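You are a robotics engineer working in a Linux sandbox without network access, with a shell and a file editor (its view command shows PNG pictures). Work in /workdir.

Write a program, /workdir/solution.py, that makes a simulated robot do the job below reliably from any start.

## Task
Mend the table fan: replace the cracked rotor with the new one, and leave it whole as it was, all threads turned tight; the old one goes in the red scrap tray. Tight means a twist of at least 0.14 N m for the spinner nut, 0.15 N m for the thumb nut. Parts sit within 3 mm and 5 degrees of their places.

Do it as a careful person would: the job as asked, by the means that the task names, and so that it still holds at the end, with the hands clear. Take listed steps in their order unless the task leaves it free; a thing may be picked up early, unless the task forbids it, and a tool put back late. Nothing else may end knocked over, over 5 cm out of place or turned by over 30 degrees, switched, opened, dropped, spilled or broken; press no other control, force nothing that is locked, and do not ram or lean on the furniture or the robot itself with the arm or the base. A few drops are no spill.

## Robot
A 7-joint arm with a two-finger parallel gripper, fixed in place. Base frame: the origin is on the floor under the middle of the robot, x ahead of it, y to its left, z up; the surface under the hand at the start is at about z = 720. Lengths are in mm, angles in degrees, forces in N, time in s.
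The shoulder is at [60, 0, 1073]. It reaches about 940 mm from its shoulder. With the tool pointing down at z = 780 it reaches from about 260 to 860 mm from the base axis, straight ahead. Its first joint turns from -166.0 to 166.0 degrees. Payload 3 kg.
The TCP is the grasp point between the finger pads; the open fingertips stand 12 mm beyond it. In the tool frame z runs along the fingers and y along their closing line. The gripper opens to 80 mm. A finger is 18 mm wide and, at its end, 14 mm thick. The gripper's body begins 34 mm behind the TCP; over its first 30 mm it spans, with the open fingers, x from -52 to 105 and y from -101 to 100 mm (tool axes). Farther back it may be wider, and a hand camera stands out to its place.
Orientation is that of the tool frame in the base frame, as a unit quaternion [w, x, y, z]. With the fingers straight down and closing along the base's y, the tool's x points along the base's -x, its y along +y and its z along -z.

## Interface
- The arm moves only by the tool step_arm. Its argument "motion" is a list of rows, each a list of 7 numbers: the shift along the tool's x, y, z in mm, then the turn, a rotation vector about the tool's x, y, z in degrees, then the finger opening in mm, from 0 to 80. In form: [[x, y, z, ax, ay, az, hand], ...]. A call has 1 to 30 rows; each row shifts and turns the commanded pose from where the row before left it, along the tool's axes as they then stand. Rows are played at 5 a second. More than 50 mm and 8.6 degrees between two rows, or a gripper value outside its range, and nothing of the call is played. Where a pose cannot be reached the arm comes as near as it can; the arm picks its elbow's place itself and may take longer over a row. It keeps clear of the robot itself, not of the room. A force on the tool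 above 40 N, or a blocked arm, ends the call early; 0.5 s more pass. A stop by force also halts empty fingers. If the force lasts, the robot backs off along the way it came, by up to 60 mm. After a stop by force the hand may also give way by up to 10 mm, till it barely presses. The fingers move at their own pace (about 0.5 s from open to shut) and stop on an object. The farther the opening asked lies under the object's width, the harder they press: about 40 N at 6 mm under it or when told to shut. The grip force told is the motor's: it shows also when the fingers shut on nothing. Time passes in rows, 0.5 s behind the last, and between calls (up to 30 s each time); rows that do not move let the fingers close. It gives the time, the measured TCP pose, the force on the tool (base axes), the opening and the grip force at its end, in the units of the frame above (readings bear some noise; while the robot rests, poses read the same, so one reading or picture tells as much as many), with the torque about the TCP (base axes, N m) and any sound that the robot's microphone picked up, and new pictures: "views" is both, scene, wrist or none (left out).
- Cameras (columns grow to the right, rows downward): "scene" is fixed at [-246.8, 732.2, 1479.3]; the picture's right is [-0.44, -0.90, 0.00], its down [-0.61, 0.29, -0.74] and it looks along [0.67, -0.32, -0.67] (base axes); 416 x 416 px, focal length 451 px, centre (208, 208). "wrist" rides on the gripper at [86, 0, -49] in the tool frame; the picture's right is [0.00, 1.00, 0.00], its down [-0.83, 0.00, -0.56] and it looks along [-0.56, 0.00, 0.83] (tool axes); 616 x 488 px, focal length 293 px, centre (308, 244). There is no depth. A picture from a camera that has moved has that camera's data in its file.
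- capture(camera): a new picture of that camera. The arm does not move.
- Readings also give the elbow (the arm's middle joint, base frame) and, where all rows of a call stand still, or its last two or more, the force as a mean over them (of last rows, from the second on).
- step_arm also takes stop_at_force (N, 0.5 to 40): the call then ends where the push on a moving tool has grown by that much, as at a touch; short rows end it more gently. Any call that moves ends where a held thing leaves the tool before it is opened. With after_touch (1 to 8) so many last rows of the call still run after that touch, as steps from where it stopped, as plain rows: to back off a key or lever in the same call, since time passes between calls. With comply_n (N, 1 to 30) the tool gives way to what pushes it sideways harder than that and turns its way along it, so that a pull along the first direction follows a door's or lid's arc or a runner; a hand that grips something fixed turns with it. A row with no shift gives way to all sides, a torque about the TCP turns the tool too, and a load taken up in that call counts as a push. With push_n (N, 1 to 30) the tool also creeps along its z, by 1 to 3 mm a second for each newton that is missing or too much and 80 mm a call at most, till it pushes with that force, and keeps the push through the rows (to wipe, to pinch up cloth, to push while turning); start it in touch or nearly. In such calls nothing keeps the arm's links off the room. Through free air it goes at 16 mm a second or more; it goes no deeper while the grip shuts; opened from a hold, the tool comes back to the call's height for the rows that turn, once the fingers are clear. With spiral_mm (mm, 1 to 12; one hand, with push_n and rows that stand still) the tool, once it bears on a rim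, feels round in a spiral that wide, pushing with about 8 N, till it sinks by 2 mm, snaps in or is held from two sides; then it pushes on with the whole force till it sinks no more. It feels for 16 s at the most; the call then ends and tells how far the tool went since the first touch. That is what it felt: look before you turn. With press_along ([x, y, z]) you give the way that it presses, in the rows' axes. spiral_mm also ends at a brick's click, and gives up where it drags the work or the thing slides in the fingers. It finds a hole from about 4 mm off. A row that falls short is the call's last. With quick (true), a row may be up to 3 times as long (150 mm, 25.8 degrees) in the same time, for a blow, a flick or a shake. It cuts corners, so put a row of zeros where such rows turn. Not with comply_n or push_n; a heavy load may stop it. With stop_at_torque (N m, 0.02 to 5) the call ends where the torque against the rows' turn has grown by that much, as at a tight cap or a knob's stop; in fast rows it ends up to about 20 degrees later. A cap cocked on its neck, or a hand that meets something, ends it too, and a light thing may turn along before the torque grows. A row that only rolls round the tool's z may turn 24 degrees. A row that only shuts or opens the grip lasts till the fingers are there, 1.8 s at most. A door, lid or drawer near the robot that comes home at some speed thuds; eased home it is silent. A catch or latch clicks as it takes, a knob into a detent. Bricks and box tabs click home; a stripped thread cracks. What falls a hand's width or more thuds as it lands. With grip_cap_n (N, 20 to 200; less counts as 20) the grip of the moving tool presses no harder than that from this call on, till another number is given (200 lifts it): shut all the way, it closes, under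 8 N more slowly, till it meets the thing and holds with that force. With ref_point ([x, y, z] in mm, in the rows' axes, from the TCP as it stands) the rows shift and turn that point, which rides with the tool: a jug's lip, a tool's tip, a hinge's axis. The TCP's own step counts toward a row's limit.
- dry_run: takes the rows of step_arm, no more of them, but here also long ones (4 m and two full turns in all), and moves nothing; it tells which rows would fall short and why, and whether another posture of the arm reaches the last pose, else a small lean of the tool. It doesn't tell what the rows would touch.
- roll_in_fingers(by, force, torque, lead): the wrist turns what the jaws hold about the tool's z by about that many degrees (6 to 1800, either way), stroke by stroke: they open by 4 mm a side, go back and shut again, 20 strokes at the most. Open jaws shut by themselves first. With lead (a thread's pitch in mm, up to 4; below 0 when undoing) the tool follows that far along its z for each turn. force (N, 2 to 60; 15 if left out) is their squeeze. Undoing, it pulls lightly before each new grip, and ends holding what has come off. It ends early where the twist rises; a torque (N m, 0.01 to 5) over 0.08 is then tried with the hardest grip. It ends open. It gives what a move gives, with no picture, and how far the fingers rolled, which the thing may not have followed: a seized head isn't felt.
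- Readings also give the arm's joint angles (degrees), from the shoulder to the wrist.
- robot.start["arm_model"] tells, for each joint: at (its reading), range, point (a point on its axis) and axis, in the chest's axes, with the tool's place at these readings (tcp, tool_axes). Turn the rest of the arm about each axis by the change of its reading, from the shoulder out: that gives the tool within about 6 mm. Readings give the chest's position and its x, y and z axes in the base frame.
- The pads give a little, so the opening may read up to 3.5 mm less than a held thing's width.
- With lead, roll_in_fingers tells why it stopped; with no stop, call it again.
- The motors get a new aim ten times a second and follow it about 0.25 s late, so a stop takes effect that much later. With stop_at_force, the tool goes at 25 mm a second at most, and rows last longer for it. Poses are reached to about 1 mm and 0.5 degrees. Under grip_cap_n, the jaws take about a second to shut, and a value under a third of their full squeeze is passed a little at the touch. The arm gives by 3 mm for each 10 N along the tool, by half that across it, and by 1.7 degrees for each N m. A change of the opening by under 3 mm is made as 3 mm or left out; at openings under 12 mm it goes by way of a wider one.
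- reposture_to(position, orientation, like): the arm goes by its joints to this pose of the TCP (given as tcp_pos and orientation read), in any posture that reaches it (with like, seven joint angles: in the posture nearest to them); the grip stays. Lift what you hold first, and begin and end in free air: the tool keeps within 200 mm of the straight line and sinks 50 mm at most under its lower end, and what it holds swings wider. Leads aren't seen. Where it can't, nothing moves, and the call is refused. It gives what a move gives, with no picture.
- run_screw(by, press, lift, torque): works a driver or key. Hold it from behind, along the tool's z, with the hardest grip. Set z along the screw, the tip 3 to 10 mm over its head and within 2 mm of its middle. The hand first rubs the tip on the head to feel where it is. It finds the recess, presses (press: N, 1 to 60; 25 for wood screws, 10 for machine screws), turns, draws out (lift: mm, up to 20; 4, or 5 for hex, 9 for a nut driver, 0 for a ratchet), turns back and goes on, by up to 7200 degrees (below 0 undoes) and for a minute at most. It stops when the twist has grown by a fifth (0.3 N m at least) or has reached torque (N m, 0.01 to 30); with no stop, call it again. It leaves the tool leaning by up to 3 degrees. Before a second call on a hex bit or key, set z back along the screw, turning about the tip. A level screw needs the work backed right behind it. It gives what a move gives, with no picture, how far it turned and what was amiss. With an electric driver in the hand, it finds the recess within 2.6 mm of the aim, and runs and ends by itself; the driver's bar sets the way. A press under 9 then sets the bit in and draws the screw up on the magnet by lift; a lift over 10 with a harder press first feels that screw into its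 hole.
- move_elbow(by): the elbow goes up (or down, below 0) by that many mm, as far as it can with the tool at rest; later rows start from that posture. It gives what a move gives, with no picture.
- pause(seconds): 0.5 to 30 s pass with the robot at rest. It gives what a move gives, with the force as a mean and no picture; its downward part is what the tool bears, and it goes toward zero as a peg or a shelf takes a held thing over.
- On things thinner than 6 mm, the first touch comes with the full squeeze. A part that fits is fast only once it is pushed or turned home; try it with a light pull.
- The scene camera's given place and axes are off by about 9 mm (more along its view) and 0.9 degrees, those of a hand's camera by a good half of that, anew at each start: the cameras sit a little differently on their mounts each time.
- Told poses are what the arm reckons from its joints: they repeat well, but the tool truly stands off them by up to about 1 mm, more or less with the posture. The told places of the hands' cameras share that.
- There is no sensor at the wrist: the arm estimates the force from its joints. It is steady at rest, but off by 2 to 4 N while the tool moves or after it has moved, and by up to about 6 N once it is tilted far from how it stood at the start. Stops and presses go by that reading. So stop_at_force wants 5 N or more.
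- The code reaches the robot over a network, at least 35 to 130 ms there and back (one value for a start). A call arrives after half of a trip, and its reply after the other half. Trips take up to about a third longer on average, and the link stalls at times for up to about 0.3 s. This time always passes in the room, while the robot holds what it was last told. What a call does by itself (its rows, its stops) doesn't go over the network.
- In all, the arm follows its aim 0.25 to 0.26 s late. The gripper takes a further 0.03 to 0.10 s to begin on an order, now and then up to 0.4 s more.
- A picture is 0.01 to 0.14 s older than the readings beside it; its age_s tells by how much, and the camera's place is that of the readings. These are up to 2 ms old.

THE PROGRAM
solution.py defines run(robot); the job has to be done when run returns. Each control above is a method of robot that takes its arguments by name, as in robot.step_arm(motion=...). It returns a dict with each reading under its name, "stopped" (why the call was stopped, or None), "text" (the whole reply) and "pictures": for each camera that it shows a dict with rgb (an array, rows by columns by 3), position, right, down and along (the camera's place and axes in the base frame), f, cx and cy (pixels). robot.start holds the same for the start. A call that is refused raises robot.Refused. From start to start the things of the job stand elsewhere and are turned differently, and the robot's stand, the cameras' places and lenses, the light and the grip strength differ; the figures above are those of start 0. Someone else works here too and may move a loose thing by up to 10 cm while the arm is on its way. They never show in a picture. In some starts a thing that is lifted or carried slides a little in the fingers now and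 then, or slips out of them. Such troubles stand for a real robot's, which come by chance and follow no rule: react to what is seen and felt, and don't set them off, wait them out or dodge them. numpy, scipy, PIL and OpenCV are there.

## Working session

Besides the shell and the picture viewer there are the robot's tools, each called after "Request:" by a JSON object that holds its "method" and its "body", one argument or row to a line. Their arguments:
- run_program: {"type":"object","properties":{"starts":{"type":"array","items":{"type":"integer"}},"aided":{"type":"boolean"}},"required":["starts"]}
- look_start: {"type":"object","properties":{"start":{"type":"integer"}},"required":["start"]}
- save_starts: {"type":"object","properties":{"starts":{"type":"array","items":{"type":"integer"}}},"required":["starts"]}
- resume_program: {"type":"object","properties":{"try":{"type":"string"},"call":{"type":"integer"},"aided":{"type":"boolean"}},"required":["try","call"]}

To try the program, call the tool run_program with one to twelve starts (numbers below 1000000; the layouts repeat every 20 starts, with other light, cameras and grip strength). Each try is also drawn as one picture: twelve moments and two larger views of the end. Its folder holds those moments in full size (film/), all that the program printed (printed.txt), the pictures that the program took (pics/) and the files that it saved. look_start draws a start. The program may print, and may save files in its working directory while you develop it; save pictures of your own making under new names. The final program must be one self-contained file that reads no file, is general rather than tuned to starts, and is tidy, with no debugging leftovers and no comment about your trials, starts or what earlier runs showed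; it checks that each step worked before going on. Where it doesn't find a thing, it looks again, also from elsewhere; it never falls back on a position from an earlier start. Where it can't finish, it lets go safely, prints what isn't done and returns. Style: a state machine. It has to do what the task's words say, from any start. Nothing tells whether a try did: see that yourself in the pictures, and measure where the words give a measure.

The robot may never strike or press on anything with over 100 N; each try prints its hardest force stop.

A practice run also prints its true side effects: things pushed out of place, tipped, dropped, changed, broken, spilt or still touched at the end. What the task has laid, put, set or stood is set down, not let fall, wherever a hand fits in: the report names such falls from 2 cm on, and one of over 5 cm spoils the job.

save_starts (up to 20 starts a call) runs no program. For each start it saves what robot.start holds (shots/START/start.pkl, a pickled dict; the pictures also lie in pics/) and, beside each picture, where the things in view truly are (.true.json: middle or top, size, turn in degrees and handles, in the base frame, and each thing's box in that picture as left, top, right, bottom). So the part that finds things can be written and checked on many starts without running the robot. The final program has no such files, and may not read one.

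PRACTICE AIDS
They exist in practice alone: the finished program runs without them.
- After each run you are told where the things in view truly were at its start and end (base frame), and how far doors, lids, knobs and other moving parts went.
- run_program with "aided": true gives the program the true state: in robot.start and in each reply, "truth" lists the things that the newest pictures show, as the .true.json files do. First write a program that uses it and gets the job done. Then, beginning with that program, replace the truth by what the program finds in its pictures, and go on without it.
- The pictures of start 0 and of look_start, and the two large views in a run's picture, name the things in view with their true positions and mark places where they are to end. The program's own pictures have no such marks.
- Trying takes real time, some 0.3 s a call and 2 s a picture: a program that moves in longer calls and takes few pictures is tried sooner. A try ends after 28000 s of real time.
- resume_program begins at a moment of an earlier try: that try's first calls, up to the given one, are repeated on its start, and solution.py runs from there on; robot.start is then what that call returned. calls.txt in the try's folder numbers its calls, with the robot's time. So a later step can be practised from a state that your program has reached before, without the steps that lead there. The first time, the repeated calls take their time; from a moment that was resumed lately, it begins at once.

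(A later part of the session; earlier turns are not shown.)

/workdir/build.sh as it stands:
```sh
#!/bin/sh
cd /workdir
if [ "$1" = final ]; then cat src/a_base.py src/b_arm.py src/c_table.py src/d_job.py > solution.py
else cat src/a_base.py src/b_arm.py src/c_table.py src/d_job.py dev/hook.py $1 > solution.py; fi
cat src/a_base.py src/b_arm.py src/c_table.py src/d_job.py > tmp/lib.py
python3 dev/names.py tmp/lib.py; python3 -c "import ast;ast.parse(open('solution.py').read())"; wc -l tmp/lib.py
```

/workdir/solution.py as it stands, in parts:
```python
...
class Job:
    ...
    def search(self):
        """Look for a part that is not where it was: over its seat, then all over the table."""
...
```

Request:
{"method": "run_program", "body": {
  "starts": [0,1,2,3,4,5,6,7,8,10,12,14],
  "aided": true
}}

```text
start 0: the program ran to its end; ended at 422 s after 197 calls; force stops 0; side effects: fan nut1 is still touched; picture: runs/032_start0/film.png
truly, at the start (base frame, mm): new rotor middle [298.0, 677.0, 739.0], turned -166.0 degrees; front grille middle [493.0, 450.0, 875.0], turned -45.0 degrees; spinner nut middle [484.0, 442.0, 856.0], turned -45.0 degrees; thumb nut middle [565.0, 523.0, 867.0], turned -45.0 degrees; thumb nut middle [374.0, 471.0, 867.0], turned -45.0 degrees; thumb nut middle [514.0, 332.0, 867.0], turned -45.0 degrees; cracked rotor middle [489.0, 443.0, 827.0], turned -45.0 degrees; fan scrap top [699.0, 227.0, 724.0], turned -81.0 degrees; teal table fan middle [493.0, 450.0, 794.0], turned -45.0 degrees
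truly, at the end (base frame, mm): new rotor middle [298.0, 677.0, 739.0], turned -166.0 degrees; front grille middle [495.0, 453.0, 875.0], turned -43.0 degrees; spinner nut middle [488.0, 445.0, 856.0], turned -43.0 degrees; thumb nut middle [566.0, 528.0, 921.0], turned 37.0 degrees; thumb nut middle [376.0, 470.0, 867.0], turned -43.0 degrees; thumb nut middle [521.0, 336.0, 867.0], turned -43.0 degrees; cracked rotor middle [491.0, 446.0, 827.0], turned -44.0 degrees; fan scrap top [699.0, 227.0, 724.0], turned -81.0 degrees; teal table fan middle [496.0, 453.0, 794.0], turned -43.0 degrees; leaflet middle [774.0, 590.0, 853.0], turned -46.0 degrees; red scrap tray middle [699.0, 227.0, 737.0], turned -81.0 degrees
d2.5@90 [x-1.0 g3.5] [x-1.0 g3.5] [x-0.9 g0.4] [x-0.9 g0.4] -> on 5.3 t0
d1.5@90 [x-0.0 g-0.1] -> on 5.3 t0
d2.0@180 [x-0.7 g0.5] -> on 5.3 t0
d2.5@0 [x0.4 g3.2] [x0.5 g3.2] [x0.3 g0.3] [x0.2 g0.2] -> on 5.3 t0

start 1: the program ran to its end; ended at 433 s after 203 calls; force stops 1, the hardest at 40 N; side effects: fan nut2 is still touched; picture: runs/032_start1/film.png
truly, at the start (base frame, mm): new rotor middle [32.0, 552.0, 739.0], turned 84.0 degrees; front grille middle [351.0, 379.0, 875.0], turned -45.0 degrees; spinner nut middle [343.0, 371.0, 856.0], turned -45.0 degrees; thumb nut middle [424.0, 452.0, 867.0], turned -45.0 degrees; thumb nut middle [233.0, 401.0, 867.0], turned -45.0 degrees; thumb nut middle [372.0, 261.0, 867.0], turned -45.0 degrees; cracked rotor middle [347.0, 373.0, 827.0], turned -45.0 degrees; fan scrap top [594.0, 158.0, 724.0], turned -40.0 degrees; teal table fan middle [351.0, 380.0, 794.0], turned -45.0 degrees; leaflet middle [503.0, 585.0, 853.0], turned -50.0 degrees
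truly, at the end (base frame, mm): new rotor middle [32.0, 552.0, 739.0], turned 84.0 degrees; front grille middle [346.0, 380.0, 875.0], turned -46.0 degrees; spinner nut middle [338.0, 372.0, 856.0], turned -46.0 degrees; thumb nut middle [420.0, 452.0, 867.0], turned -46.0 degrees; thumb nut middle [229.0, 404.0, 922.0], turned 53.0 degrees; thumb nut middle [366.0, 262.0, 867.0], turned -46.0 degrees; cracked rotor middle [343.0, 374.0, 827.0], turned -46.0 degrees; fan scrap top [594.0, 158.0, 724.0], turned -40.0 degrees; teal table fan middle [347.0, 381.0, 794.0], turned -46.0 degrees; leaflet middle [503.0, 585.0, 853.0], turned -50.0 degrees
d2.0@180 [x0.3 g2.7] [x0.4 g2.7] [x0.5 g0.2] [x0.6 g0.2] -> on 5.3 t0
d2.5@0 [x-0.4 g2.4] [x-0.4 g2.3] [x-0.5 g-1.0] [x-0.7 g-0.9] -> on 5.3 t0
d3.0@0 [x0.7 g2.8] [x0.7 g2.8] [x0.6 g-0.7] [x0.5 g-0.6] -> on 5.4 t0
d2.5@0 [x0.2 g2.7] [x0.3 g2.6] [x-1.8 g-0.0] [x-1.8 g0.2] -> on 5.3 t0

start 2: the program ran to its end; ended at 433 s after 192 calls; force stops 0; side effects: fan nut1 is still touched; picture: runs/032_start2/film.png
truly, at the start (base frame, mm): new rotor middle [247.0, 701.0, 739.0], turned -89.0 degrees; front grille middle [528.0, 485.0, 875.0], turned -45.0 degrees; spinner nut middle [520.0, 477.0, 856.0], turned -45.0 degrees; thumb nut middle [600.0, 558.0, 867.0], turned -45.0 degrees; thumb nut middle [410.0, 507.0, 867.0], turned -45.0 degrees; thumb nut middle [549.0, 367.0, 867.0], turned -45.0 degrees; cracked rotor middle [524.0, 479.0, 827.0], turned -45.0 degrees; fan scrap top [725.0, 246.0, 724.0], turned -53.0 degrees
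truly, at the end (base frame, mm): new rotor middle [247.0, 701.0, 739.0], turned -89.0 degrees; front grille middle [531.0, 488.0, 875.0], turned -46.0 degrees; thumb nut middle [604.0, 558.0, 922.0], turned 20.0 degrees; thumb nut middle [413.0, 512.0, 867.0], turned -46.0 degrees; cracked rotor middle [527.0, 481.0, 827.0], turned -45.0 degrees; fan scrap top [725.0, 246.0, 724.0], turned -53.0 degrees; teal table fan middle [531.0, 488.0, 794.0], turned -46.0 degrees; leaflet middle [751.0, 685.0, 853.0], turned -46.0 degrees; red scrap tray middle [725.0, 246.0, 737.0], turned -53.0 degrees
d3.0@45 [x0.0 g2.3] [x-0.0 g2.4] [x-0.3 g-0.6] [x-0.5 g-0.5] -> on 5.2 t0
d2.5@135 [x-0.4 g2.3] [x1.9 g0.2] -> on 5.4 t0
d2.5@90 [x-0.7 g-0.0] -> on 5.2 t0
d3.0@0 [x-0.1 g2.9] [x-0.1 g3.0] [x-0.1 g-0.3] [x-0.2 g-0.4] -> on 5.3 t0

start 3: the program ran to its end; ended at 474 s after 223 calls; force stops 0; side effects: fan nut3 is still touched; picture: runs/032_start3/film.png
truly, at the start (base frame, mm): new rotor middle [328.0, 637.0, 739.0], turned 143.0 degrees; front grille middle [493.0, 450.0, 875.0], turned -45.0 degrees; spinner nut middle [484.0, 442.0, 856.0], turned -45.0 degrees; thumb nut middle [565.0, 523.0, 867.0], turned -45.0 degrees; thumb nut middle [374.0, 471.0, 867.0], turned -45.0 degrees; thumb nut middle [514.0, 332.0, 867.0], turned -45.0 degrees; cracked rotor middle [489.0, 443.0, 827.0], turned -45.0 degrees; fan scrap top [696.0, 252.0, 724.0], turned -16.0 degrees
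truly, at the end (base frame, mm): new rotor middle [328.0, 637.0, 739.0], turned 143.0 degrees; front grille middle [491.0, 441.0, 875.0], turned -47.0 degrees; spinner nut middle [483.0, 433.0, 856.0], turned -47.0 degrees; thumb nut middle [566.0, 511.0, 867.0], turned -47.0 degrees; thumb nut middle [374.0, 466.0, 867.0], turned -47.0 degrees; thumb nut middle [509.0, 322.0, 921.0], turned 123.0 degrees; cracked rotor middle [487.0, 434.0, 827.0], turned -46.0 degrees; teal table fan middle [491.0, 441.0, 794.0], turned -47.0 degrees; red scrap tray middle [696.0, 252.0, 737.0], turned -16.0 degrees
Setback: the thumb nut sits askew in the fingers.
d2.5@0 [x-3.5 g0.1] -> setback
d0 [x-0.4 g-0.1] -> on 5.2 t0
d1.5@135 [x-0.6 g0.6] -> on 5.1 t0
d1.5@0 [x0.4 g-1.0] -> on 5.1 t0
d2.5@90 [x-1.5 g2.9] [x-1.4 g2.9] [x-1.5 g-0.2] [x-1.5 g-0.2] -> on 4.9 t0

start 4: the program ran to its end; ended at 458 s after 225 calls; force stops 0; side effects: fan nut1 is still touched; picture: runs/032_start4/film.png
truly, at the start (base frame, mm): new rotor middle [268.0, 703.0, 739.0], turned -10.0 degrees; front grille middle [457.0, 485.0, 875.0], turned -45.0 degrees; spinner nut middle [449.0, 477.0, 856.0], turned -45.0 degrees; thumb nut middle [530.0, 558.0, 867.0], turned -45.0 degrees; thumb nut middle [339.0, 507.0, 867.0], turned -45.0 degrees; thumb nut middle [479.0, 367.0, 867.0], turned -45.0 degrees; cracked rotor middle [453.0, 479.0, 827.0], turned -45.0 degrees; fan scrap top [714.0, 284.0, 724.0], turned -31.0 degrees; teal table fan middle [458.0, 486.0, 794.0], turned -45.0 degrees
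truly, at the end (base frame, mm): new rotor middle [268.0, 703.0, 739.0], turned -10.0 degrees; front grille middle [459.0, 488.0, 875.0], turned -45.0 degrees; spinner nut middle [451.0, 480.0, 856.0], turned -45.0 degrees; thumb nut middle [531.0, 562.0, 921.0], turned 69.0 degrees; thumb nut middle [341.0, 509.0, 867.0], turned -45.0 degrees; thumb nut middle [481.0, 370.0, 867.0], turned -45.0 degrees; cracked rotor middle [455.0, 482.0, 827.0], turned -44.0 degrees; fan scrap top [714.0, 284.0, 724.0], turned -31.0 degrees; teal table fan middle [459.0, 489.0, 794.0], turned -45.0 degrees; leaflet middle [600.0, 753.0, 853.0], turned -39.0 degrees; red scrap tray middle [714.0, 284.0, 737.0], turned -31.0 degrees
d2.0@90 [x0.5 g2.3] [x0.6 g1.1] -> on 5.9 t0
d3.0@0 [x-0.2 g3.3] [x-0.3 g3.5] [x-0.3 g0.5] [x-0.3 g0.5] -> on 5.3 t0
d1.5@180 [x0.1 g0.7] -> on 5.3 t0
d2.5@90 [x-0.2 g3.1] [x-0.2 g3.2] [x-0.2 g0.5] [x-0.2 g0.4] -> on 5.3 t0
d2.5@45 [x0.1 g3.7] [x0.3 g3.3] [x0.3 g1.1] [x0.3 g1.3] -> on 5.9 t0

start 5: the program ran to its end; ended at 435 s after 199 calls; force stops 0; side effects: fan nut2 is still touched; picture: runs/032_start5/film.png
truly, at the start (base frame, mm): new rotor middle [227.0, 594.0, 739.0], turned 32.0 degrees; front grille middle [422.0, 450.0, 875.0], turned -45.0 degrees; spinner nut middle [414.0, 442.0, 856.0], turned -45.0 degrees; thumb nut middle [494.0, 523.0, 867.0], turned -45.0 degrees; thumb nut middle [304.0, 471.0, 867.0], turned -45.0 degrees; thumb nut middle [443.0, 332.0, 867.0], turned -45.0 degrees; cracked rotor middle [418.0, 443.0, 827.0], turned -45.0 degrees; fan scrap top [705.0, 272.0, 724.0], turned -22.0 degrees
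truly, at the end (base frame, mm): new rotor middle [227.0, 594.0, 739.0], turned 32.0 degrees; front grille middle [415.0, 451.0, 875.0], turned -44.0 degrees; spinner nut middle [407.0, 443.0, 856.0], turned -44.0 degrees; thumb nut middle [486.0, 525.0, 867.0], turned -44.0 degrees; thumb nut middle [296.0, 470.0, 921.0], turned -1.0 degrees; thumb nut middle [439.0, 334.0, 867.0], turned -44.0 degrees; cracked rotor middle [411.0, 444.0, 827.0], turned -45.0 degrees; fan scrap top [705.0, 272.0, 724.0], turned -22.0 degrees; teal table fan middle [415.0, 452.0, 794.0], turned -44.0 degrees; leaflet middle [588.0, 698.0, 853.0], turned -41.0 degrees
d3.0@135 [x0.4 g2.5] [x0.4 g2.3] [x0.6 g-0.6] [x0.7 g-0.6] -> on 5.2 t0
d2.0@0 [x0.1 g-0.5] -> on 5.3 t0
d3.0@90 [x0.9 g2.3] [x0.9 g2.1] [x1.0 g-0.6] [x1.2 g-0.6] -> on 5.5 t0
d2.5@0 [x0.6 g-0.8] -> on 6.0 t0

start 6: the program ran to its end; ended at 431 s after 208 calls; force stops 0; side effects: fan nut1 is still touched; picture: runs/032_start6/film.png
truly, at the start (base frame, mm): new rotor middle [377.0, 619.0, 739.0], turned 19.0 degrees; front grille middle [493.0, 379.0, 875.0], turned -45.0 degrees; spinner nut middle [484.0, 371.0, 856.0], turned -45.0 degrees; thumb nut middle [565.0, 452.0, 867.0], turned -45.0 degrees; thumb nut middle [374.0, 401.0, 867.0], turned -45.0 degrees; thumb nut middle [514.0, 261.0, 867.0], turned -45.0 degrees; cracked rotor middle [489.0, 373.0, 827.0], turned -45.0 degrees; fan scrap top [727.0, 155.0, 724.0], turned -75.0 degrees; teal table fan middle [493.0, 380.0, 794.0], turned -45.0 degrees
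truly, at the end (base frame, mm): new rotor middle [377.0, 619.0, 739.0], turned 19.0 degrees; front grille middle [496.0, 381.0, 875.0], turned -44.0 degrees; thumb nut middle [568.0, 454.0, 922.0], turned 54.0 degrees; thumb nut middle [519.0, 263.0, 867.0], turned -44.0 degrees; cracked rotor middle [493.0, 374.0, 827.0], turned -45.0 degrees; fan scrap top [727.0, 155.0, 724.0], turned -75.0 degrees; teal table fan middle [497.0, 381.0, 794.0], turned -44.0 degrees; leaflet middle [709.0, 621.0, 853.0], turned -46.0 degrees; red scrap tray middle [727.0, 155.0, 737.0], turned -75.0 degrees
d1.5@0 [x-0.2 g1.8] [x-0.3 g1.8] [x-0.4 g-0.3] [x-0.4 g-0.5] -> on 5.2 t0
d3.0@180 [x-0.3 g2.9] [x-0.3 g3.0] [x-0.0 g0.8] [x0.2 g0.7] -> on 5.3 t0
d2.5@180 [x0.1 g2.7] [x0.0 g2.4] [x0.3 g0.4] [x0.4 g0.4] -> on 5.3 t0
d2.5@0 [x0.8 g2.6] [x0.7 g2.6] [x0.7 g-0.4] [x0.7 g-0.4] -> on 5.4 t0

start 7: the program ran to its end; ended at 450 s after 205 calls; force stops 0; side effects: fan nut3 is still touched; picture: runs/032_start7/film.png
truly, at the start (base frame, mm): new rotor middle [56.0, 686.0, 739.0], turned -171.0 degrees; front grille middle [316.0, 415.0, 875.0], turned -45.0 degrees; spinner nut middle [308.0, 407.0, 856.0], turned -45.0 degrees; thumb nut middle [388.0, 487.0, 867.0], turned -45.0 degrees; thumb nut middle [197.0, 436.0, 867.0], turned -45.0 degrees; thumb nut middle [337.0, 296.0, 867.0], turned -45.0 degrees; cracked rotor middle [312.0, 408.0, 827.0], turned -45.0 degrees; fan scrap top [494.0, 199.0, 724.0], turned -28.0 degrees; teal table fan middle [316.0, 415.0, 794.0], turned -45.0 degrees; red scrap tray middle [494.0, 199.0, 737.0], turned -28.0 degrees; leaflet middle [554.0, 614.0, 853.0], turned -45.0 degrees
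truly, at the end (base frame, mm): new rotor middle [56.0, 686.0, 739.0], turned -171.0 degrees; front grille middle [317.0, 408.0, 875.0], turned -48.0 degrees; spinner nut middle [308.0, 400.0, 856.0], turned -48.0 degrees; thumb nut middle [393.0, 476.0, 867.0], turned -48.0 degrees; thumb nut middle [200.0, 435.0, 867.0], turned -48.0 degrees; thumb nut middle [332.0, 289.0, 922.0], turned -13.0 degrees; cracked rotor middle [313.0, 402.0, 827.0], turned -48.0 degrees; teal table fan middle [317.0, 408.0, 794.0], turned -48.0 degrees; red scrap tray middle [494.0, 199.0, 737.0], turned -28.0 degrees; leaflet middle [554.0, 614.0, 853.0], turned -45.0 degrees
d2.5@0 [x0.1 g2.9] [x0.1 g2.9] [x-0.2 g-0.9] [x-0.5 g-0.7] -> on 5.4 t0
d3.0@135 [x-0.3 g3.2] [x-0.3 g3.0] [x-0.1 g0.8] [x0.1 g0.6] -> on 5.3 t0
d1.5@0 [x-0.7 g3.3] [x-0.6 g3.2] [x-0.9 g0.3] [x-1.0 g0.3] -> on 5.2 t0
d1.5@0 [x-0.8 g3.1] [x-0.8 g3.0] [x-1.0 g-0.5] [x-1.1 g-0.5] -> on 5.1 t0

start 8: the program ran to its end; ended at 426 s after 192 calls; force stops 1, the hardest at 40 N; side effects: fan nut1 is still touched; picture: runs/032_start8/film.png
truly, at the start (base frame, mm): new rotor middle [245.0, 678.0, 739.0], turned -51.0 degrees; front grille middle [457.0, 485.0, 875.0], turned -45.0 degrees; spinner nut middle [449.0, 477.0, 856.0], turned -45.0 degrees; thumb nut middle [530.0, 558.0, 867.0], turned -45.0 degrees; thumb nut middle [339.0, 507.0, 867.0], turned -45.0 degrees; thumb nut middle [479.0, 367.0, 867.0], turned -45.0 degrees; cracked rotor middle [453.0, 479.0, 827.0], turned -45.0 degrees; fan scrap top [621.0, 274.0, 724.0], turned -52.0 degrees; red scrap tray middle [621.0, 274.0, 737.0], turned -52.0 degrees
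truly, at the end (base frame, mm): new rotor middle [245.0, 678.0, 739.0], turned -51.0 degrees; front grille middle [463.0, 488.0, 875.0], turned -45.0 degrees; spinner nut middle [455.0, 480.0, 856.0], turned -45.0 degrees; thumb nut middle [535.0, 560.0, 922.0], turned -69.0 degrees; thumb nut middle [345.0, 509.0, 867.0], turned -45.0 degrees; thumb nut middle [484.0, 370.0, 867.0], turned -45.0 degrees; cracked rotor middle [459.0, 481.0, 827.0], turned -44.0 degrees; fan scrap top [621.0, 274.0, 724.0], turned -52.0 degrees; leaflet middle [635.0, 669.0, 853.0], turned -46.0 degrees; teal table fan middle [463.0, 488.0, 794.0], turned -45.0 degrees; red scrap tray middle [621.0, 274.0, 737.0], turned -52.0 degrees
d3.0@90 [x0.1 g3.0] [x0.1 g3.0] [x0.1 g-0.2] [x0.1 g-0.3] -> on 5.1 t0
d3.0@90 [x0.8 g2.7] [x0.7 g2.7] [x1.0 g0.7] [x1.3 g0.5] -> on 5.1 t0
d1.5@90 [x0.3 g0.3] -> on 5.1 t0
d3.0@0 [x0.7 g2.4] [x0.7 g2.6] [x0.7 g-0.4] [x0.7 g-0.4] -> on 5.2 t0

start 10: the program ran to its end; ended at 414 s after 180 calls; force stops 0; side effects: fan nut1 is still touched; picture: runs/032_start10/film.png
truly, at the start (base frame, mm): new rotor middle [142.0, 575.0, 739.0], turned 137.0 degrees; front grille middle [386.0, 415.0, 875.0], turned -45.0 degrees; spinner nut middle [378.0, 407.0, 856.0], turned -45.0 degrees; thumb nut middle [459.0, 487.0, 867.0], turned -45.0 degrees; thumb nut middle [268.0, 436.0, 867.0], turned -45.0 degrees; thumb nut middle [408.0, 296.0, 867.0], turned -45.0 degrees; cracked rotor middle [383.0, 408.0, 827.0], turned -45.0 degrees; fan scrap top [658.0, 204.0, 724.0], turned -47.0 degrees; teal table fan middle [387.0, 415.0, 794.0], turned -45.0 degrees
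truly, at the end (base frame, mm): new rotor middle [142.0, 575.0, 739.0], turned 137.0 degrees; front grille middle [393.0, 421.0, 875.0], turned -45.0 degrees; spinner nut middle [385.0, 413.0, 856.0], turned -45.0 degrees; thumb nut middle [465.0, 495.0, 921.0], turned 100.0 degrees; thumb nut middle [274.0, 442.0, 867.0], turned -45.0 degrees; thumb nut middle [415.0, 303.0, 867.0], turned -45.0 degrees; cracked rotor middle [389.0, 415.0, 827.0], turned -45.0 degrees; fan scrap top [658.0, 204.0, 724.0], turned -47.0 degrees; teal table fan middle [393.0, 422.0, 794.0], turned -45.0 degrees; leaflet middle [558.0, 714.0, 853.0], turned -46.0 degrees; red scrap tray middle [658.0, 204.0, 737.0], turned -47.0 degrees
d3.0@45 [x-0.5 g3.3] [x-0.4 g3.6] [x-0.5 g0.2] [x-0.6 g0.2] -> on 5.5 t0
Setback: the fan is not seen where it was.
d2.5@90 [x-0.2 g3.1] [x-0.3 g3.5] [x-0.4 g0.1] [x-0.6 g0.1] -> setback
 -> on 4.5 t0
d1.5@0 [x-0.1 g3.9] [x-0.1 g3.9] [x-0.4 g0.2] [x-0.5 g0.3] -> on 6.3 t0

start 12: the program ran to its end; ended at 445 s after 207 calls; force stops 0; side effects: fan nut1 is still touched; picture: runs/032_start12/film.png
truly, at the start (base frame, mm): new rotor middle [212.0, 678.0, 739.0], turned -39.0 degrees; front grille middle [422.0, 521.0, 875.0], turned -45.0 degrees; spinner nut middle [414.0, 513.0, 856.0], turned -45.0 degrees; thumb nut middle [494.0, 593.0, 867.0], turned -45.0 degrees; thumb nut middle [304.0, 542.0, 867.0], turned -45.0 degrees; thumb nut middle [443.0, 403.0, 867.0], turned -45.0 degrees; cracked rotor middle [418.0, 514.0, 827.0], turned -45.0 degrees; fan scrap top [654.0, 349.0, 724.0], turned -27.0 degrees
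truly, at the end (base frame, mm): new rotor middle [212.0, 678.0, 739.0], turned -39.0 degrees; front grille middle [427.0, 522.0, 875.0], turned -44.0 degrees; thumb nut middle [498.0, 596.0, 921.0], turned 113.0 degrees; thumb nut middle [309.0, 540.0, 867.0], turned -44.0 degrees; cracked rotor middle [424.0, 515.0, 827.0], turned -44.0 degrees; fan scrap top [654.0, 349.0, 724.0], turned -27.0 degrees; teal table fan middle [428.0, 522.0, 794.0], turned -44.0 degrees; leaflet middle [582.0, 790.0, 853.0], turned -45.0 degrees; red scrap tray middle [654.0, 349.0, 737.0], turned -27.0 degrees
d2.5@90 [x-0.7 g3.0] [x-0.6 g3.0] [x-0.7 g0.2] [x-0.8 g-0.3] -> on 5.2 t0
d1.5@0 [x-0.4 g3.0] [x-0.6 g0.0] -> on 5.2 t0
d2.0@180 [x0.4 g2.8] [x0.7 g1.3] -> on 5.3 t0
d3.0@0 [x-0.7 g2.8] [x-0.7 g2.8] [x-0.7 g-0.4] [x-0.7 g-0.4] -> on 5.3 t0

start 14: the program ran to its end; ended at 404 s after 187 calls; force stops 1, the hardest at 40 N; side effects: fan nut1 is still touched; picture: runs/032_start14/film.png
truly, at the start (base frame, mm): new rotor middle [106.0, 613.0, 739.0], turned 74.0 degrees; front grille middle [386.0, 415.0, 875.0], turned -45.0 degrees; spinner nut middle [378.0, 407.0, 856.0], turned -45.0 degrees; thumb nut middle [459.0, 487.0, 867.0], turned -45.0 degrees; thumb nut middle [268.0, 436.0, 867.0], turned -45.0 degrees; thumb nut middle [408.0, 296.0, 867.0], turned -45.0 degrees; cracked rotor middle [383.0, 408.0, 827.0], turned -45.0 degrees; fan scrap top [582.0, 165.0, 724.0], turned -34.0 degrees; red scrap tray middle [582.0, 165.0, 737.0], turned -34.0 degrees; teal table fan middle [387.0, 415.0, 794.0], turned -45.0 degrees
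truly, at the end (base frame, mm): new rotor middle [106.0, 613.0, 739.0], turned 74.0 degrees; front grille middle [389.0, 415.0, 875.0], turned -45.0 degrees; spinner nut middle [380.0, 407.0, 856.0], turned -45.0 degrees; thumb nut middle [462.0, 487.0, 923.0], turned 51.0 degrees; thumb nut middle [271.0, 437.0, 867.0], turned -45.0 degrees; thumb nut middle [409.0, 296.0, 867.0], turned -45.0 degrees; cracked rotor middle [385.0, 408.0, 827.0], turned -46.0 degrees; teal table fan middle [389.0, 415.0, 794.0], turned -45.0 degrees; leaflet middle [519.0, 715.0, 853.0], turned -59.0 degrees; red scrap tray middle [582.0, 165.0, 737.0], turned -34.0 degrees
d2.5@180 [x0.3 g2.5] [x0.3 g2.8] [x0.5 g0.1] [x0.7 g-0.1] -> on 5.2 t0
d2.0@135 [x0.7 g0.1] -> on 5.1 t0
d2.0@0 [x0.3 g2.5] [x0.1 g-0.5] -> on 5.3 t0
d3.0@0 [x-0.3 g3.1] [x-0.3 g2.8] [x-0.3 g1.3] [x-0.3 g-0.3] -> on 5.9 t0
```

```bash
cd /workdir; for s in 1 8 14; do echo == $s; grep -n "STOP" runs/032_start$s/log.txt | grep -v "grown\|grew" | cut -c1-240 | head -8; done; echo; grep -ho "STOP .*" runs/032_start*/log.txt | sed 's/[0-9.]\+/N/g' | sort | uniq -c | sort -rn | head; echo; grep -n -B14 -A8 '!!' runs/032_start10/log.txt | cut -c1-200
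```

```text
== 1
174:  #76 178s 8rf [233.6 403.1 885.2   0.3   0.1 213.1] F [0.8 0.0 0.1] Tz0.01 w20.7 ff36.5 T(233 403 b868 y-79 t0) STOP stopped in row 7: the force on the tool changed by as much as was asked; th
179:  #78 180s 4rf [233.6 403.1 885.2   0.3   0.1 213.2] F [ 0.0 -0.4  1.9] Tz0.07 w20.7 ff37.1 T(233 403 b868 y-79 t0) STOP stopped in row 3: the force on the tool changed by as much as was asked; th
184:  #80 186s 2rn/m [231.8 403.2 882.8  -0.0   0.1 213.1] F [-1.5  1.6 -0.1] Tz0.03 w20.7 ff37.0 T(231 403 b865 y-80 t0) STOP stopped in row 2: it sank and bears again, or is held from two sides; the c
189:  #82 188s 2rf [231.9 403.2 882.8  -0.0   0.1 213.1] F [-0.2  0.3  0.0] Tz0.04 w20.7 ff36.9 T(231 403 b865 y-80 t0) STOP stopped in row 2: the force on the tool changed by as much as was asked; th
264:  #111 246s 8rf [229.6 401.9 883.4   0.1   0.4 212.5] F [ 1.4 -1.2  0.1] Tz0.17 w20.7 ff37.1 T(230 402 b867 y-127 t0) STOP stopped in row 8: the force on the tool changed by as much as was asked; th
269:  #113 248s 3rf [229.4 402.1 883.5   0.1   0.4 212.5] F [ 0.8 -0.5  0.5] Tz0.16 w20.7 ff36.8 T(229 402 b867 y-127 t0) STOP stopped in row 3: the force on the tool changed by as much as was asked; th
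274:  #115 253s 2rn/m [229.2 401.6 881.6  -0.3   0.3 212.0] F [-0.3 -1.1  1.1] Tz0.11 w20.7 ff37.1 T(230 402 b865 y-126 t0) STOP stopped in row 2: it sank and bears again, or is held from two sides; the c
279:  #117 256s 1rf [229.2 401.6 881.6  -0.3   0.4 212.0] F [-0.8 -1.0  0.2] Tz0.13 w20.7 ff37.2 T(230 402 b865 y-126 t0) STOP stopped in row 1: the force on the tool changed by as much as was asked; th
== 8
155:  #69 174s 8rf [528.8 556.0 884.8   0.0  -0.2  93.0] F [-2.3 -0.4  0.0] Tz0.15 w21.2 ff44.1 T(528 556 b868 y-117 t0) STOP stopped in row 8: the force on the tool changed by as much as was asked; th
160:  #71 176s 4rf [528.8 556.1 884.8   0.0  -0.2  93.0] F [-0.9 -1.1  0.7] Tz0.14 w21.2 ff44.2 T(528 556 b868 y-117 t0) STOP stopped in row 4: the force on the tool changed by as much as was asked; th
165:  #73 182s 2rn/m [531.4 556.4 881.7   0.4   0.1  92.9] F [ 0.0 -2.6  1.8] Tz0.12 w20.9 ff44.3 T(531 557 b865 y-110 t0) STOP stopped in row 2: it sank and bears again, or is held from two sides; the c
245:  #104 240s 8rf [528.1 556.4 884.6  -0.2  -0.1  92.7] F [-1.2 -1.6 -0.2] Tz0.14 w22.0 ff43.8 T(528 557 b868 y-138 t0) STOP stopped in row 8: the force on the tool changed by as much as was asked; th
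250:  #106 243s 4rf [528.3 556.6 884.6  -0.2  -0.1  92.7] F [-1.8 -1.2  1.2] Tz0.18 w22.0 ff43.7 T(528 558 b868 y-138 t0) STOP stopped in row 4: the force on the tool changed by as much as was asked; th
255:  #108 252s 2rn/m [533.5 556.2 881.3  -0.0   0.2  92.8] F [ 1.5 -2.6 -0.7] Tz0.06 w20.9 ff44.2 T(533 560 b865 y-154 t0) STOP stopped in row 2: it sank and bears again, or is held from two sides; the c
260:  #110 254s 2rf [533.5 556.3 881.3  -0.0   0.2  92.8] F [-0.7 -3.4  0.1] Tz0.05 w20.9 ff44.0 T(533 560 b865 y-154 t0) STOP stopped in row 2: the force on the tool changed by as much as was asked; th
415:  #168 376s 8rf [534.5 562.2 885.1  -0.3  -0.3  93.7] F [-3.2 -0.7  0.4] Tz0.14 w20.9 ff44.0 T(534 563 b868 y-20 t0) STOP stopped in row 8: the force on the tool changed by as much as was asked; th
== 14
165:  #73 179s 8rf [458.9 485.4 885.5   0.3  -0.2  93.5] F [0.0 0.9 2.4] Tz0.24 w20.6 ff38.7 T(459 485 b868 y-67 t0) STOP stopped in row 6: the force on the tool changed by as much as was asked; th
170:  #75 181s 4rf [459.4 485.8 885.5  -0.0   0.2  93.5] F [-0.3  1.2  2.5] Tz0.16 w20.6 ff39.0 T(460 486 b868 y-67 t0) STOP stopped in row 4: the force on the tool changed by as much as was asked; th
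175:  #77 188s 2rn/m [460.6 485.6 882.8   0.1  -0.1  93.5] F [ 3.8 -1.7  0.9] Tz0.12 w20.6 ff39.4 T(461 487 b865 y-63 t0) STOP stopped in row 2: it sank and bears again, or is held from two sides; the c
244:  #103 244s 8rf [459.4 485.6 882.8   0.1  -0.2  92.4] F [ 2.0 -0.1  0.4] Tz0.06 w21.3 ff38.6 T(460 487 b865 y-101 t0) STOP stopped in row 8: the force on the tool changed by as much as was asked; th
333:  #137 308s 8rf [460.8 488.3 883.8  -0.0   0.2  92.7] F [-0.2 -0.3  1.1] Tz0.13 w22.0 ff38.9 T(461 488 b868 y-133 t0) STOP stopped in row 6: the force on the tool changed by as much as was asked; th
338:  #139 311s 4rf [460.2 487.6 881.6  -0.5  -0.0  92.8] F [ 1.1  1.3 -0.3] Tz-0.01 w22.0 ff39.3 T(460 487 b865 y-138 t0) STOP stopped in row 4: the force on the tool changed by as much as was asked; th
403:  #164 368s 7rf [460.9 489.9 884.4  -0.3   0.3  92.9] F [0.8 0.0 2.6] Tz0.03 w20.6 ff39.0 T(461 489 b868 y158 t0) STOP stopped in row 7: the force on the tool changed by as much as was asked; th
408:  #166 370s 4rf [461.0 490.0 884.4   0.1   0.6  92.4] F [0.5 0.5 3.1] Tz0.0 w20.6 ff39.3 T(461 489 b868 y158 t0) STOP stopped in row 4: the force on the tool changed by as much as was asked; th

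     97 STOP stopped in row N: the force on the tool changed by as much as was asked; th
     29 STOP stopped in row N: it sank and bears again, or is held from two sides; the c
      3 STOP stopped in row N: the force on the tool passed its limit at N N (the readi
      2 STOP stopped in row N: the torque grew by the amount asked; the commanded pose i
      2 STOP stopped in row N: the torque grew by the amount asked; the commanded pose 
```

```bash
cd /workdir; for s in 1 8 14; do echo == $s; grep -B6 -A4 "passed its limit" runs/032_start$s/log.txt | cut -c1-190; done; echo; grep -c '' runs/032_start10/log.txt; grep -n "follow_fan" runs/032_start10/log.txt | awk '{print $1,$NF}' | tr '\n' ' '; echo; grep -n -B16 -A6 "FIND_FAN" runs/032_start10/log.txt | cut -c1-170
```

```text
== 1
  #176 373s 1r [227.9 402.0 929.7   0.1   0.0 212.6] F [-0.8  0.8 -0.2] Tz0.03 w21.4 ff37.1 T(228 402 b913 y137 t0) 
  #177 375s 8rf [227.0 402.1 891.0   0.1   0.0 212.2] F [-0.3  1.0 -0.1] Tz-0.03 w21.4 ff36.4 T(227 402 b875 y137 t0) 
  #178 376s LOOK75 [226.9 402.2 891.2   0.1   0.0 212.0] F [-0.3  1.0 -0.1] Tz-0.02 w21.4 ff37.1 T(227 402 b875 y137 t0) 
      fit look nut [  0.2   0.1 -15.9   0.1   0.0   0.1] 0.73
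      fit look nut [  0.2  -0.1 -20.2   0.1   0.0   0.1] 0.13
      fit look nut [  0.4   0.1 -16.1   0.1   0.0   0.1] 0.75
  #179 377s 8rf [226.7 402.0 884.1   0.1   0.0 212.0] F [-1.5 -0.6  0.6] Tz0.12 w21.4 ff37.1 T(226 402 b868 y137 t0) STOP stopped in row 6: the force on the tool passed its limit at 40 N (th
  #180 378s LOOK76 [226.7 402.1 884.2   0.1   0.0 212.0] F [-1.5 -0.5  0.7] Tz0.12 w21.4 ff36.9 T(226 402 b868 y137 t0) 
      fit look nut [  0.2  -0.1 -15.9   0.1   0.0   0.1] 0.69
      fit look nut [  0.2   0.1 -20.9   0.1   0.0   0.1] 0.19
      fit look nut [  0.3  -0.1 -16.0   0.1   0.0   0.1] 0.71
== 8
      fit look nut [  0.2  -0.2 -16.6   0.1  -0.1   0.0] 1.00
  #170 378s 3rf [534.4 561.9 885.1  -0.1  -0.1  93.2] F [-1.2 -1.4  0.7] Tz0.16 w20.9 ff44.1 T(534 563 b868 y-20 t0) STOP stopped in row 3: the force on the tool changed by as much as was as
  #171 379s LOOK71 [534.5 561.9 885.1  -0.1  -0.1  93.2] F [-1.1 -1.5  0.5] Tz0.17 w20.9 ff44.5 T(534 563 b868 y-20 t0) 
      fit look nut [  0.7  -0.0 -16.7   0.1  -0.1   0.0] 1.00
      fit look nut [  0.7  -0.0 -16.7   0.1  -0.1   0.0] 1.00
      fit look nut [  0.7   0.0 -16.7   0.1  -0.1   0.0] 1.00
  #172 382s 2rn/m [535.3 559.6 882.0  -0.0   0.2  93.2] F [-0.5  2.6 -1.9] Tz0.15 w20.9 ff44.2 T(535 561 b865 y-20 t0) STOP stopped in row 2: the force on the tool passed its limit at 40 N (
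  #173 383s LOOK72 [535.3 559.6 882.0   0.1   0.1  93.2] F [-0.6  2.6 -1.9] Tz0.13 w20.9 ff44.1 T(535 561 b865 y-20 t0) 
      fit look nut [  0.7  -0.0 -16.7   0.1  -0.1   0.0] 0.95
      fit look nut [  0.7  -0.0 -16.7   0.1  -0.1   0.0] 0.95
      fit look nut [  0.7  -0.0 -16.7   0.1  -0.1   0.0] 0.95
== 14
      fit look nut [ -0.0   0.5 -15.7  -0.4  -0.2  -0.2] 0.98
  #166 370s 4rf [461.0 490.0 884.4   0.1   0.6  92.4] F [0.5 0.5 3.1] Tz0.0 w20.6 ff39.3 T(461 489 b868 y158 t0) STOP stopped in row 4: the force on the tool changed by as much as was asked;
  #167 371s LOOK69 [461.0 490.0 884.4   0.1   0.6  92.4] F [0.4 0.6 2.5] Tz0.0 w20.6 ff38.7 T(461 490 b868 y158 t0) 
      fit look nut [ -0.3   0.4 -15.9  -0.4  -0.2  -0.2] 0.95
      fit look nut [ -0.3   0.4 -15.9  -0.4  -0.2  -0.2] 0.95
      fit look nut [ -0.3   0.4 -15.9  -0.4  -0.2  -0.2] 0.95
  #168 374s 2rn/m [461.1 487.4 881.6  -0.1   0.7  92.3] F [ 0.1  2.5 -3.0] Tz-0.06 w20.6 ff39.3 T(461 487 b865 y159 t0) STOP stopped in row 2: the force on the tool passed its limit at 40 N 
  #169 375s LOOK70 [461.3 487.3 883.1   0.1   0.6  92.4] F [ 1.0  0.5 -0.5] Tz-0.02 w20.6 ff39.1 T(461 487 b866 y159 t0) 
      fit look nut [ -0.3   0.4 -16.1  -0.4  -0.2  -0.2] 0.93
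      fit look nut [ -0.3   0.4 -16.1  -0.4  -0.2  -0.2] 0.93
      fit look nut [ -0.1   0.3 -16.2  -0.4  -0.2  -0.2] 0.93

435
39: 0.95 47: 0.91 56: 0.94 63: 0.91 71: 0.93 78: 0.91 86: 0.92 93: 0.93 101: 0.93 108: 0.91 116: 0.93 142: 0.95 192: 0.91 200: 0.91 208: 0.91 216: 0.91 242: 0.96 277: 0.17 279: 0.15 281: 0.17 295: 0.95 299: 0.89 307: 0.92 315: 0.92 322: 0.91 329: 0.89 355: 0.97 394: 0.51 402: 0.89 410: 0.91 417: 0.91 
271-  #115 264s LOOK47 [464.0 491.0 882.5  -0.0   0.3  92.4] F [-0.2  0.1 -1.5] Tz-0.02 w20.6 ff35.9 T(464 491 b865 y-154 t0) 
272-      fit look nut [ -0.6  -0.1 -16.7  -0.2  -0.1  -0.2] 1.00
273-      fit look nut [ -0.6  -0.1 -16.7  -0.2  -0.1  -0.2] 1.00
274-      fit look nut [ -1.0  -0.1 -16.4  -0.2  -0.1  -0.2] 1.00
275-  #116 273s 30rt [464.1 490.9 881.2   0.2   0.5  92.8] F [ 0.8 -1.1 -0.6] Tz0.02 w28.7 ff0.0 T(465 491 b864 y-67 t0) 
276-  #117 274s LOOK48 [464.3 491.1 880.9   0.1   0.6  92.3] F [ 0.3  0.4 -0.1] Tz-0.03 w28.7 ff0.0 T(465 491 b864 y-67 t0) 
277-      fit follow_fan grille [380.9 408.2 855.0   0.0  -0.0  45.8] 0.17
278-  #118 275s LOOK49 [464.3 491.2 880.9   0.1   0.6  92.3] F [0.4 0.4 0.0] Tz-0.03 w28.7 ff0.0 T(465 491 b864 y-67 t0) 
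279-      fit follow_fan grille [380.9 408.1 855.0   0.0  -0.0  45.9] 0.15
280-  #119 276s LOOK50 [464.3 491.1 880.8   0.1   0.6  92.3] F [0.3 0.4 0.0] Tz-0.03 w28.7 ff0.1 T(465 491 b864 y-67 t0) 
281-      fit follow_fan grille [380.9 408.3 855.0   0.0  -0.0  45.8] 0.17
282-BACK_OFF #119 rt848 thumb nut THREAD > FAN
283-  #120 277s 1r [464.3 491.1 880.9   0.1   0.6  92.3] F [0.3 0.4 0.1] Tz-0.03 w28.7 ff0.1 T(465 491 b864 y-67 t0) 
284-  #121 278s 5rf [463.9 491.4 906.4   0.1   0.6  92.3] F [-1.2  0.6 -0.9] Tz-0.09 w28.7 ff0.0 T(465 491 b864 y-67 t0) 
285-  #122 279s 1r [464.5 491.4 923.2   0.1   0.6  92.3] F [0.5 0.0 0.2] Tz-0.02 w28.7 ff0.0 T(465 491 b864 y-67 t0) 
286-CHOOSE #122 rt852 thumb nut THREAD > FAN
287:FIND_FAN #122 rt852 thumb nut THREAD > FAN
288-  #123 280s 2r [464.6 490.6 984.8   0.2   0.5  92.3] F [ 0.5 -0.1  1.2] Tz-0.09 w28.7 ff0.1 T(465 491 b864 y-67 t0) 
289-  #124 282s 6r [361.3 383.6 982.1   0.3  -0.4  51.8] F [-0.8  1.7  1.4] Tz0.12 w28.7 ff0.0 T(405 303 b859 y-47 t0) 
290-  #125 283s LOOK51 [361.6 383.0 982.6   0.1  -0.2  52.1] F [0.3 0.6 1.2] Tz0.11 w28.7 ff0.0 T(405 303 b859 y-47 t0) 
291-      find white [(array([380.0, 413.7, 855.1,   0.0,   0.0,  42.5]), 0.96)]
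292-CHOOSE #125 rt859 thumb nut THREAD > FAN
293-  #126 285s 5r [464.6 490.8 924.0  -0.1   0.1  90.5] F [-1.6 -1.5 -1.3] Tz0.01 w28.7 ff0.0 T(465 491 b864 y-67 t0) 
```

```bash
cd /workdir; python3 - <<'EOF'
import re,glob,numpy as np
out={}
for lg in sorted(glob.glob('runs/0[12]*/log.txt')):
    run=lg.split('/')[1]
    if int(run[:3])<10: continue
    cur=None; fits=[]; touched=False
    def close():
        if fits and touched:
            p,s=max(fits,key=lambda f:f[1])
            if s>0.5: out.setdefault(cur,[]).append((round(float(np.hypot(p[3],p[4])),1),round(abs(p[0]),1),s,run))
    for l in open(lg):
        m=re.match(r'([A-Z_]+) #\d+ rt\d+ ?(.*)',l)
        if m:
            if cur: close()
            fits=[]; touched=False
            cur=' '.join(m[2].split()[:-3]) if m[1]=='PUT_ON' else None
        elif cur:
            if l.startswith('  #'):
                close(); fits=[]
                if 'STOP' in l: touched=True
            m=re.match(r'\s+fit look \S* ?\[(.*)\] (\S+)',l)
            if m: fits.append((np.array(re.findall(r'-?\d+\.\d',m[1]),float),float(m[2])))
for k,v in out.items():
    print(k,len(v),'largest tilts',sorted(v,reverse=True)[:5],'\n   largest x',sorted(v,key=lambda t:-t[1])[:3])
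EOF
./build.sh final; diff tmp/solution_031.py solution.py; grep -n -i "hook\|_log\|truth\|open(\|pickle" solution.py
```

```text
new rotor 39 largest tilts [(40.4, np.float64(19.4), 0.81, '018_start9'), (40.3, np.float64(19.5), 0.84, '018_start9'), (39.9, np.float64(19.4), 0.82, '018_start9'), (39.7, np.float64(19.2), 0.82, '018_start9'), (37.3, np.float64(18.3), 0.8, '018_start9')] 
   largest x [(40.3, np.float64(19.5), 0.84, '018_start9'), (39.9, np.float64(19.4), 0.82, '018_start9'), (40.4, np.float64(19.4), 0.81, '018_start9')]
spinner nut 24 largest tilts [(0.5, np.float64(0.1), 0.88, '010_start3'), (0.5, np.float64(0.1), 0.75, '018_start1'), (0.4, np.float64(0.3), 0.89, '019_start7'), (0.4, np.float64(0.0), 0.82, '010_start4'), (0.3, np.float64(0.2), 0.93, '010_start10')] 
   largest x [(0.1, np.float64(1.1), 0.83, '020_start2'), (0.2, np.float64(0.9), 0.88, '010_start15'), (0.0, np.float64(0.9), 0.88, '027_start409')]
thumb nut 41 largest tilts [(0.4, np.float64(1.1), 0.95, '010_start4'), (0.4, np.float64(1.0), 0.93, '010_start4'), (0.4, np.float64(1.0), 0.93, '010_start4'), (0.4, np.float64(1.0), 0.93, '010_start4'), (0.4, np.float64(1.0), 0.71, '027_start409')] 
   largest x [(0.4, np.float64(1.1), 0.95, '010_start4'), (0.4, np.float64(1.0), 0.93, '010_start4'), (0.4, np.float64(1.0), 0.93, '010_start4')]
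grille 18 largest tilts [(3.2, np.float64(1.7), 0.81, '010_start11'), (0.8, np.float64(0.5), 0.81, '010_start11'), (0.7, np.float64(0.3), 0.81, '010_start8'), (0.7, np.float64(0.3), 0.81, '010_start8'), (0.6, np.float64(0.1), 0.85, '027_start409')] 
   largest x [(3.2, np.float64(1.7), 0.81, '010_start11'), (0.4, np.float64(0.9), 0.79, '020_start2'), (0.2, np.float64(0.8), 0.85, '019_start12')]
longest line 120
1805 tmp/lib.py
1105a1106,1109
>         if part.thread:     # from the camera, a roll to the side looks much like a slide along the fingers
>             rolled, better = fit(view, part.look.outline, self.held, (4, 0.2, 4, 0, 0, 0), view.hand)
>             if better > max(share + 0.08, 0.6):
>                 self.held = rolled
1574a1579
>             check_grip()
1576a1582,1585
>         def check_grip():
>             if tilt_of(self.held) > 5 or (part.thread and abs(self.held[0]) > 2.5):
>                 start_over("sits askew in the fingers")
> 
1586,1587c1595
<         if tilt_of(self.held) > 5:
<             start_over("sits askew in the fingers")
---
>         check_grip()
```

```bash
cd /workdir; python3 - <<'EOF'
import re,glob,numpy as np
worst={}
for lg in sorted(glob.glob('runs/0[12]*/log.txt')):
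    run=lg.split('/')[1]
    if int(run[:3])<10: continue
    cur=False; touched=False; tilt=None
    for l in open(lg):
        m=re.match(r'([A-Z_]+) #\d+ rt\d+ ?(.*)',l)
        if m: cur=m[1]=='PUT_ON' and 'rotor' in m[2]; touched=False
        elif cur:
            if l.startswith('  #'):
                touched|='STOP' in l; t=re.search(r' t(\d+\.?\d*)\)',l); tilt=t and t[1]
            m=re.match(r'\s+fit look \S* ?\[(.*)\] (\S+)',l)
            if m and touched and float(m[2])>0.5:
                p=np.array(re.findall(r'-?\d+\.\d',m[1]),float)
                worst[run]=max(worst.get(run,(0,)),(round(float(np.hypot(p[3],p[4])),1),str(tilt)))
print('run: (measured tilt in hand, true tilt)',worst)
EOF
sed -n 1566,1625p solution.py
```

```text
run: (measured tilt in hand, true tilt) {'010_start0': (0.5, '0'), '010_start10': (0.2, '0'), '010_start11': (1.8, '1'), '010_start15': (0.4, '0'), '010_start19': (0.3, '0'), '010_start4': (0.0, '0'), '010_start5': (0.1, '0'), '010_start8': (0.1, '0'), '018_start1': (0.1, '0'), '018_start7': (35.8, '7'), '018_start9': (40.4, '37'), '019_start0': (0.6, '0'), '019_start13': (0.4, '0'), '019_start3': (0.3, '0'), '019_start7': (0.1, '0'), '020_start14': (0.1, '0'), '020_start16': (0.1, '0'), '020_start2': (0.0, '0'), '027_start403': (0.4, 'None'), '027_start408': (0.5, 'None'), '027_start409': (0.5, 'None')}
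        inward = np.clip(apart(self.tray, SHOULDER) - EASY_REACH, 0, 8) * radial(bearing(self.tray))
        spot = upright(self.tray[:3] - inward, self.table_z + TRAY_FLOOR)
        self.table.mark(self.fan, self.tray, [])
        return leaning(spot), self.table.hand_yaw(spot, bearing(spot))

    def put_on(self):
        """Lower the held part over its studs or shaft."""
        def aim(rise):
            turned = part.thread.stroke / 2 if part.thread else 0
            return self.hand_for(self.seat(part, rise), self.yaw_on_fan(part) + turned)

        def gap():
            self.look()
            check_grip()
            return compose(arm.pose, self.held)[2] - self.seat(part, rest)[2]

        def check_grip():
            if tilt_of(self.held) > 5 or (part.thread and abs(self.held[0]) > 2.5):
                start_over("sits askew in the fingers")

        def start_over(reason):
            self.errands.insert(0, (part, Place.TABLE))
            raise Trouble(f"the {part.name} {reason}")

        part, arm = self.part, self.arm
        rest = part.thread.travel if part.thread else 0
        high = self.cruise_z + self.held[2] - self.seat(part)[2]
        self.carry(aim(high))
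        view = self.follow_fan()
        check_grip()
        if part in self.nuts:
            self.find_stud(part, view)
        arm.travel(aim(high), self.cruise_z)
        above = part.entry + (12 if part is self.grille else 6)
        if not arm.feel(aim(above), 5, 8):
            raise Trouble(f"the {part.name} met something over the fan")
        for _ in range(6):
            (self.look if part in self.nuts else self.follow_fan)()
            off = aim(above) - arm.pose
            if np.hypot(*off[:2]) < 0.35 and (part is not self.grille or abs(off[5]) < 0.2):
                break
            arm.feel(aim(above))
        arm.feel(aim(rest - 2), 1.5 if part.thread else 2, 6)
        if gap() > 1.3:
            arm.feel(aim(rest - 2), 1.5, 6)
            if gap() > 1.3:
                arm.play(still(0) * 2, push_n=6, spiral_mm=3)
                arm.feel(raised(arm.pose, -2 - max(gap(), 0)), 2, 6)
                if gap() > 1.5:
                    start_over("does not go down")
        if part.thread:
            return State.SCREW_ON
        arm.grip(part.width + 16)
        part.place, part.pose = Place.UNKNOWN, compose(arm.pose, self.held)
        arm.rise(self.cruise_z)
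        if not self.locate_on_fan(part) or part.place is not Place.FAN:
            start_over("is not in its seat")
        return State.CHOOSE

    def screw_on(self):
```

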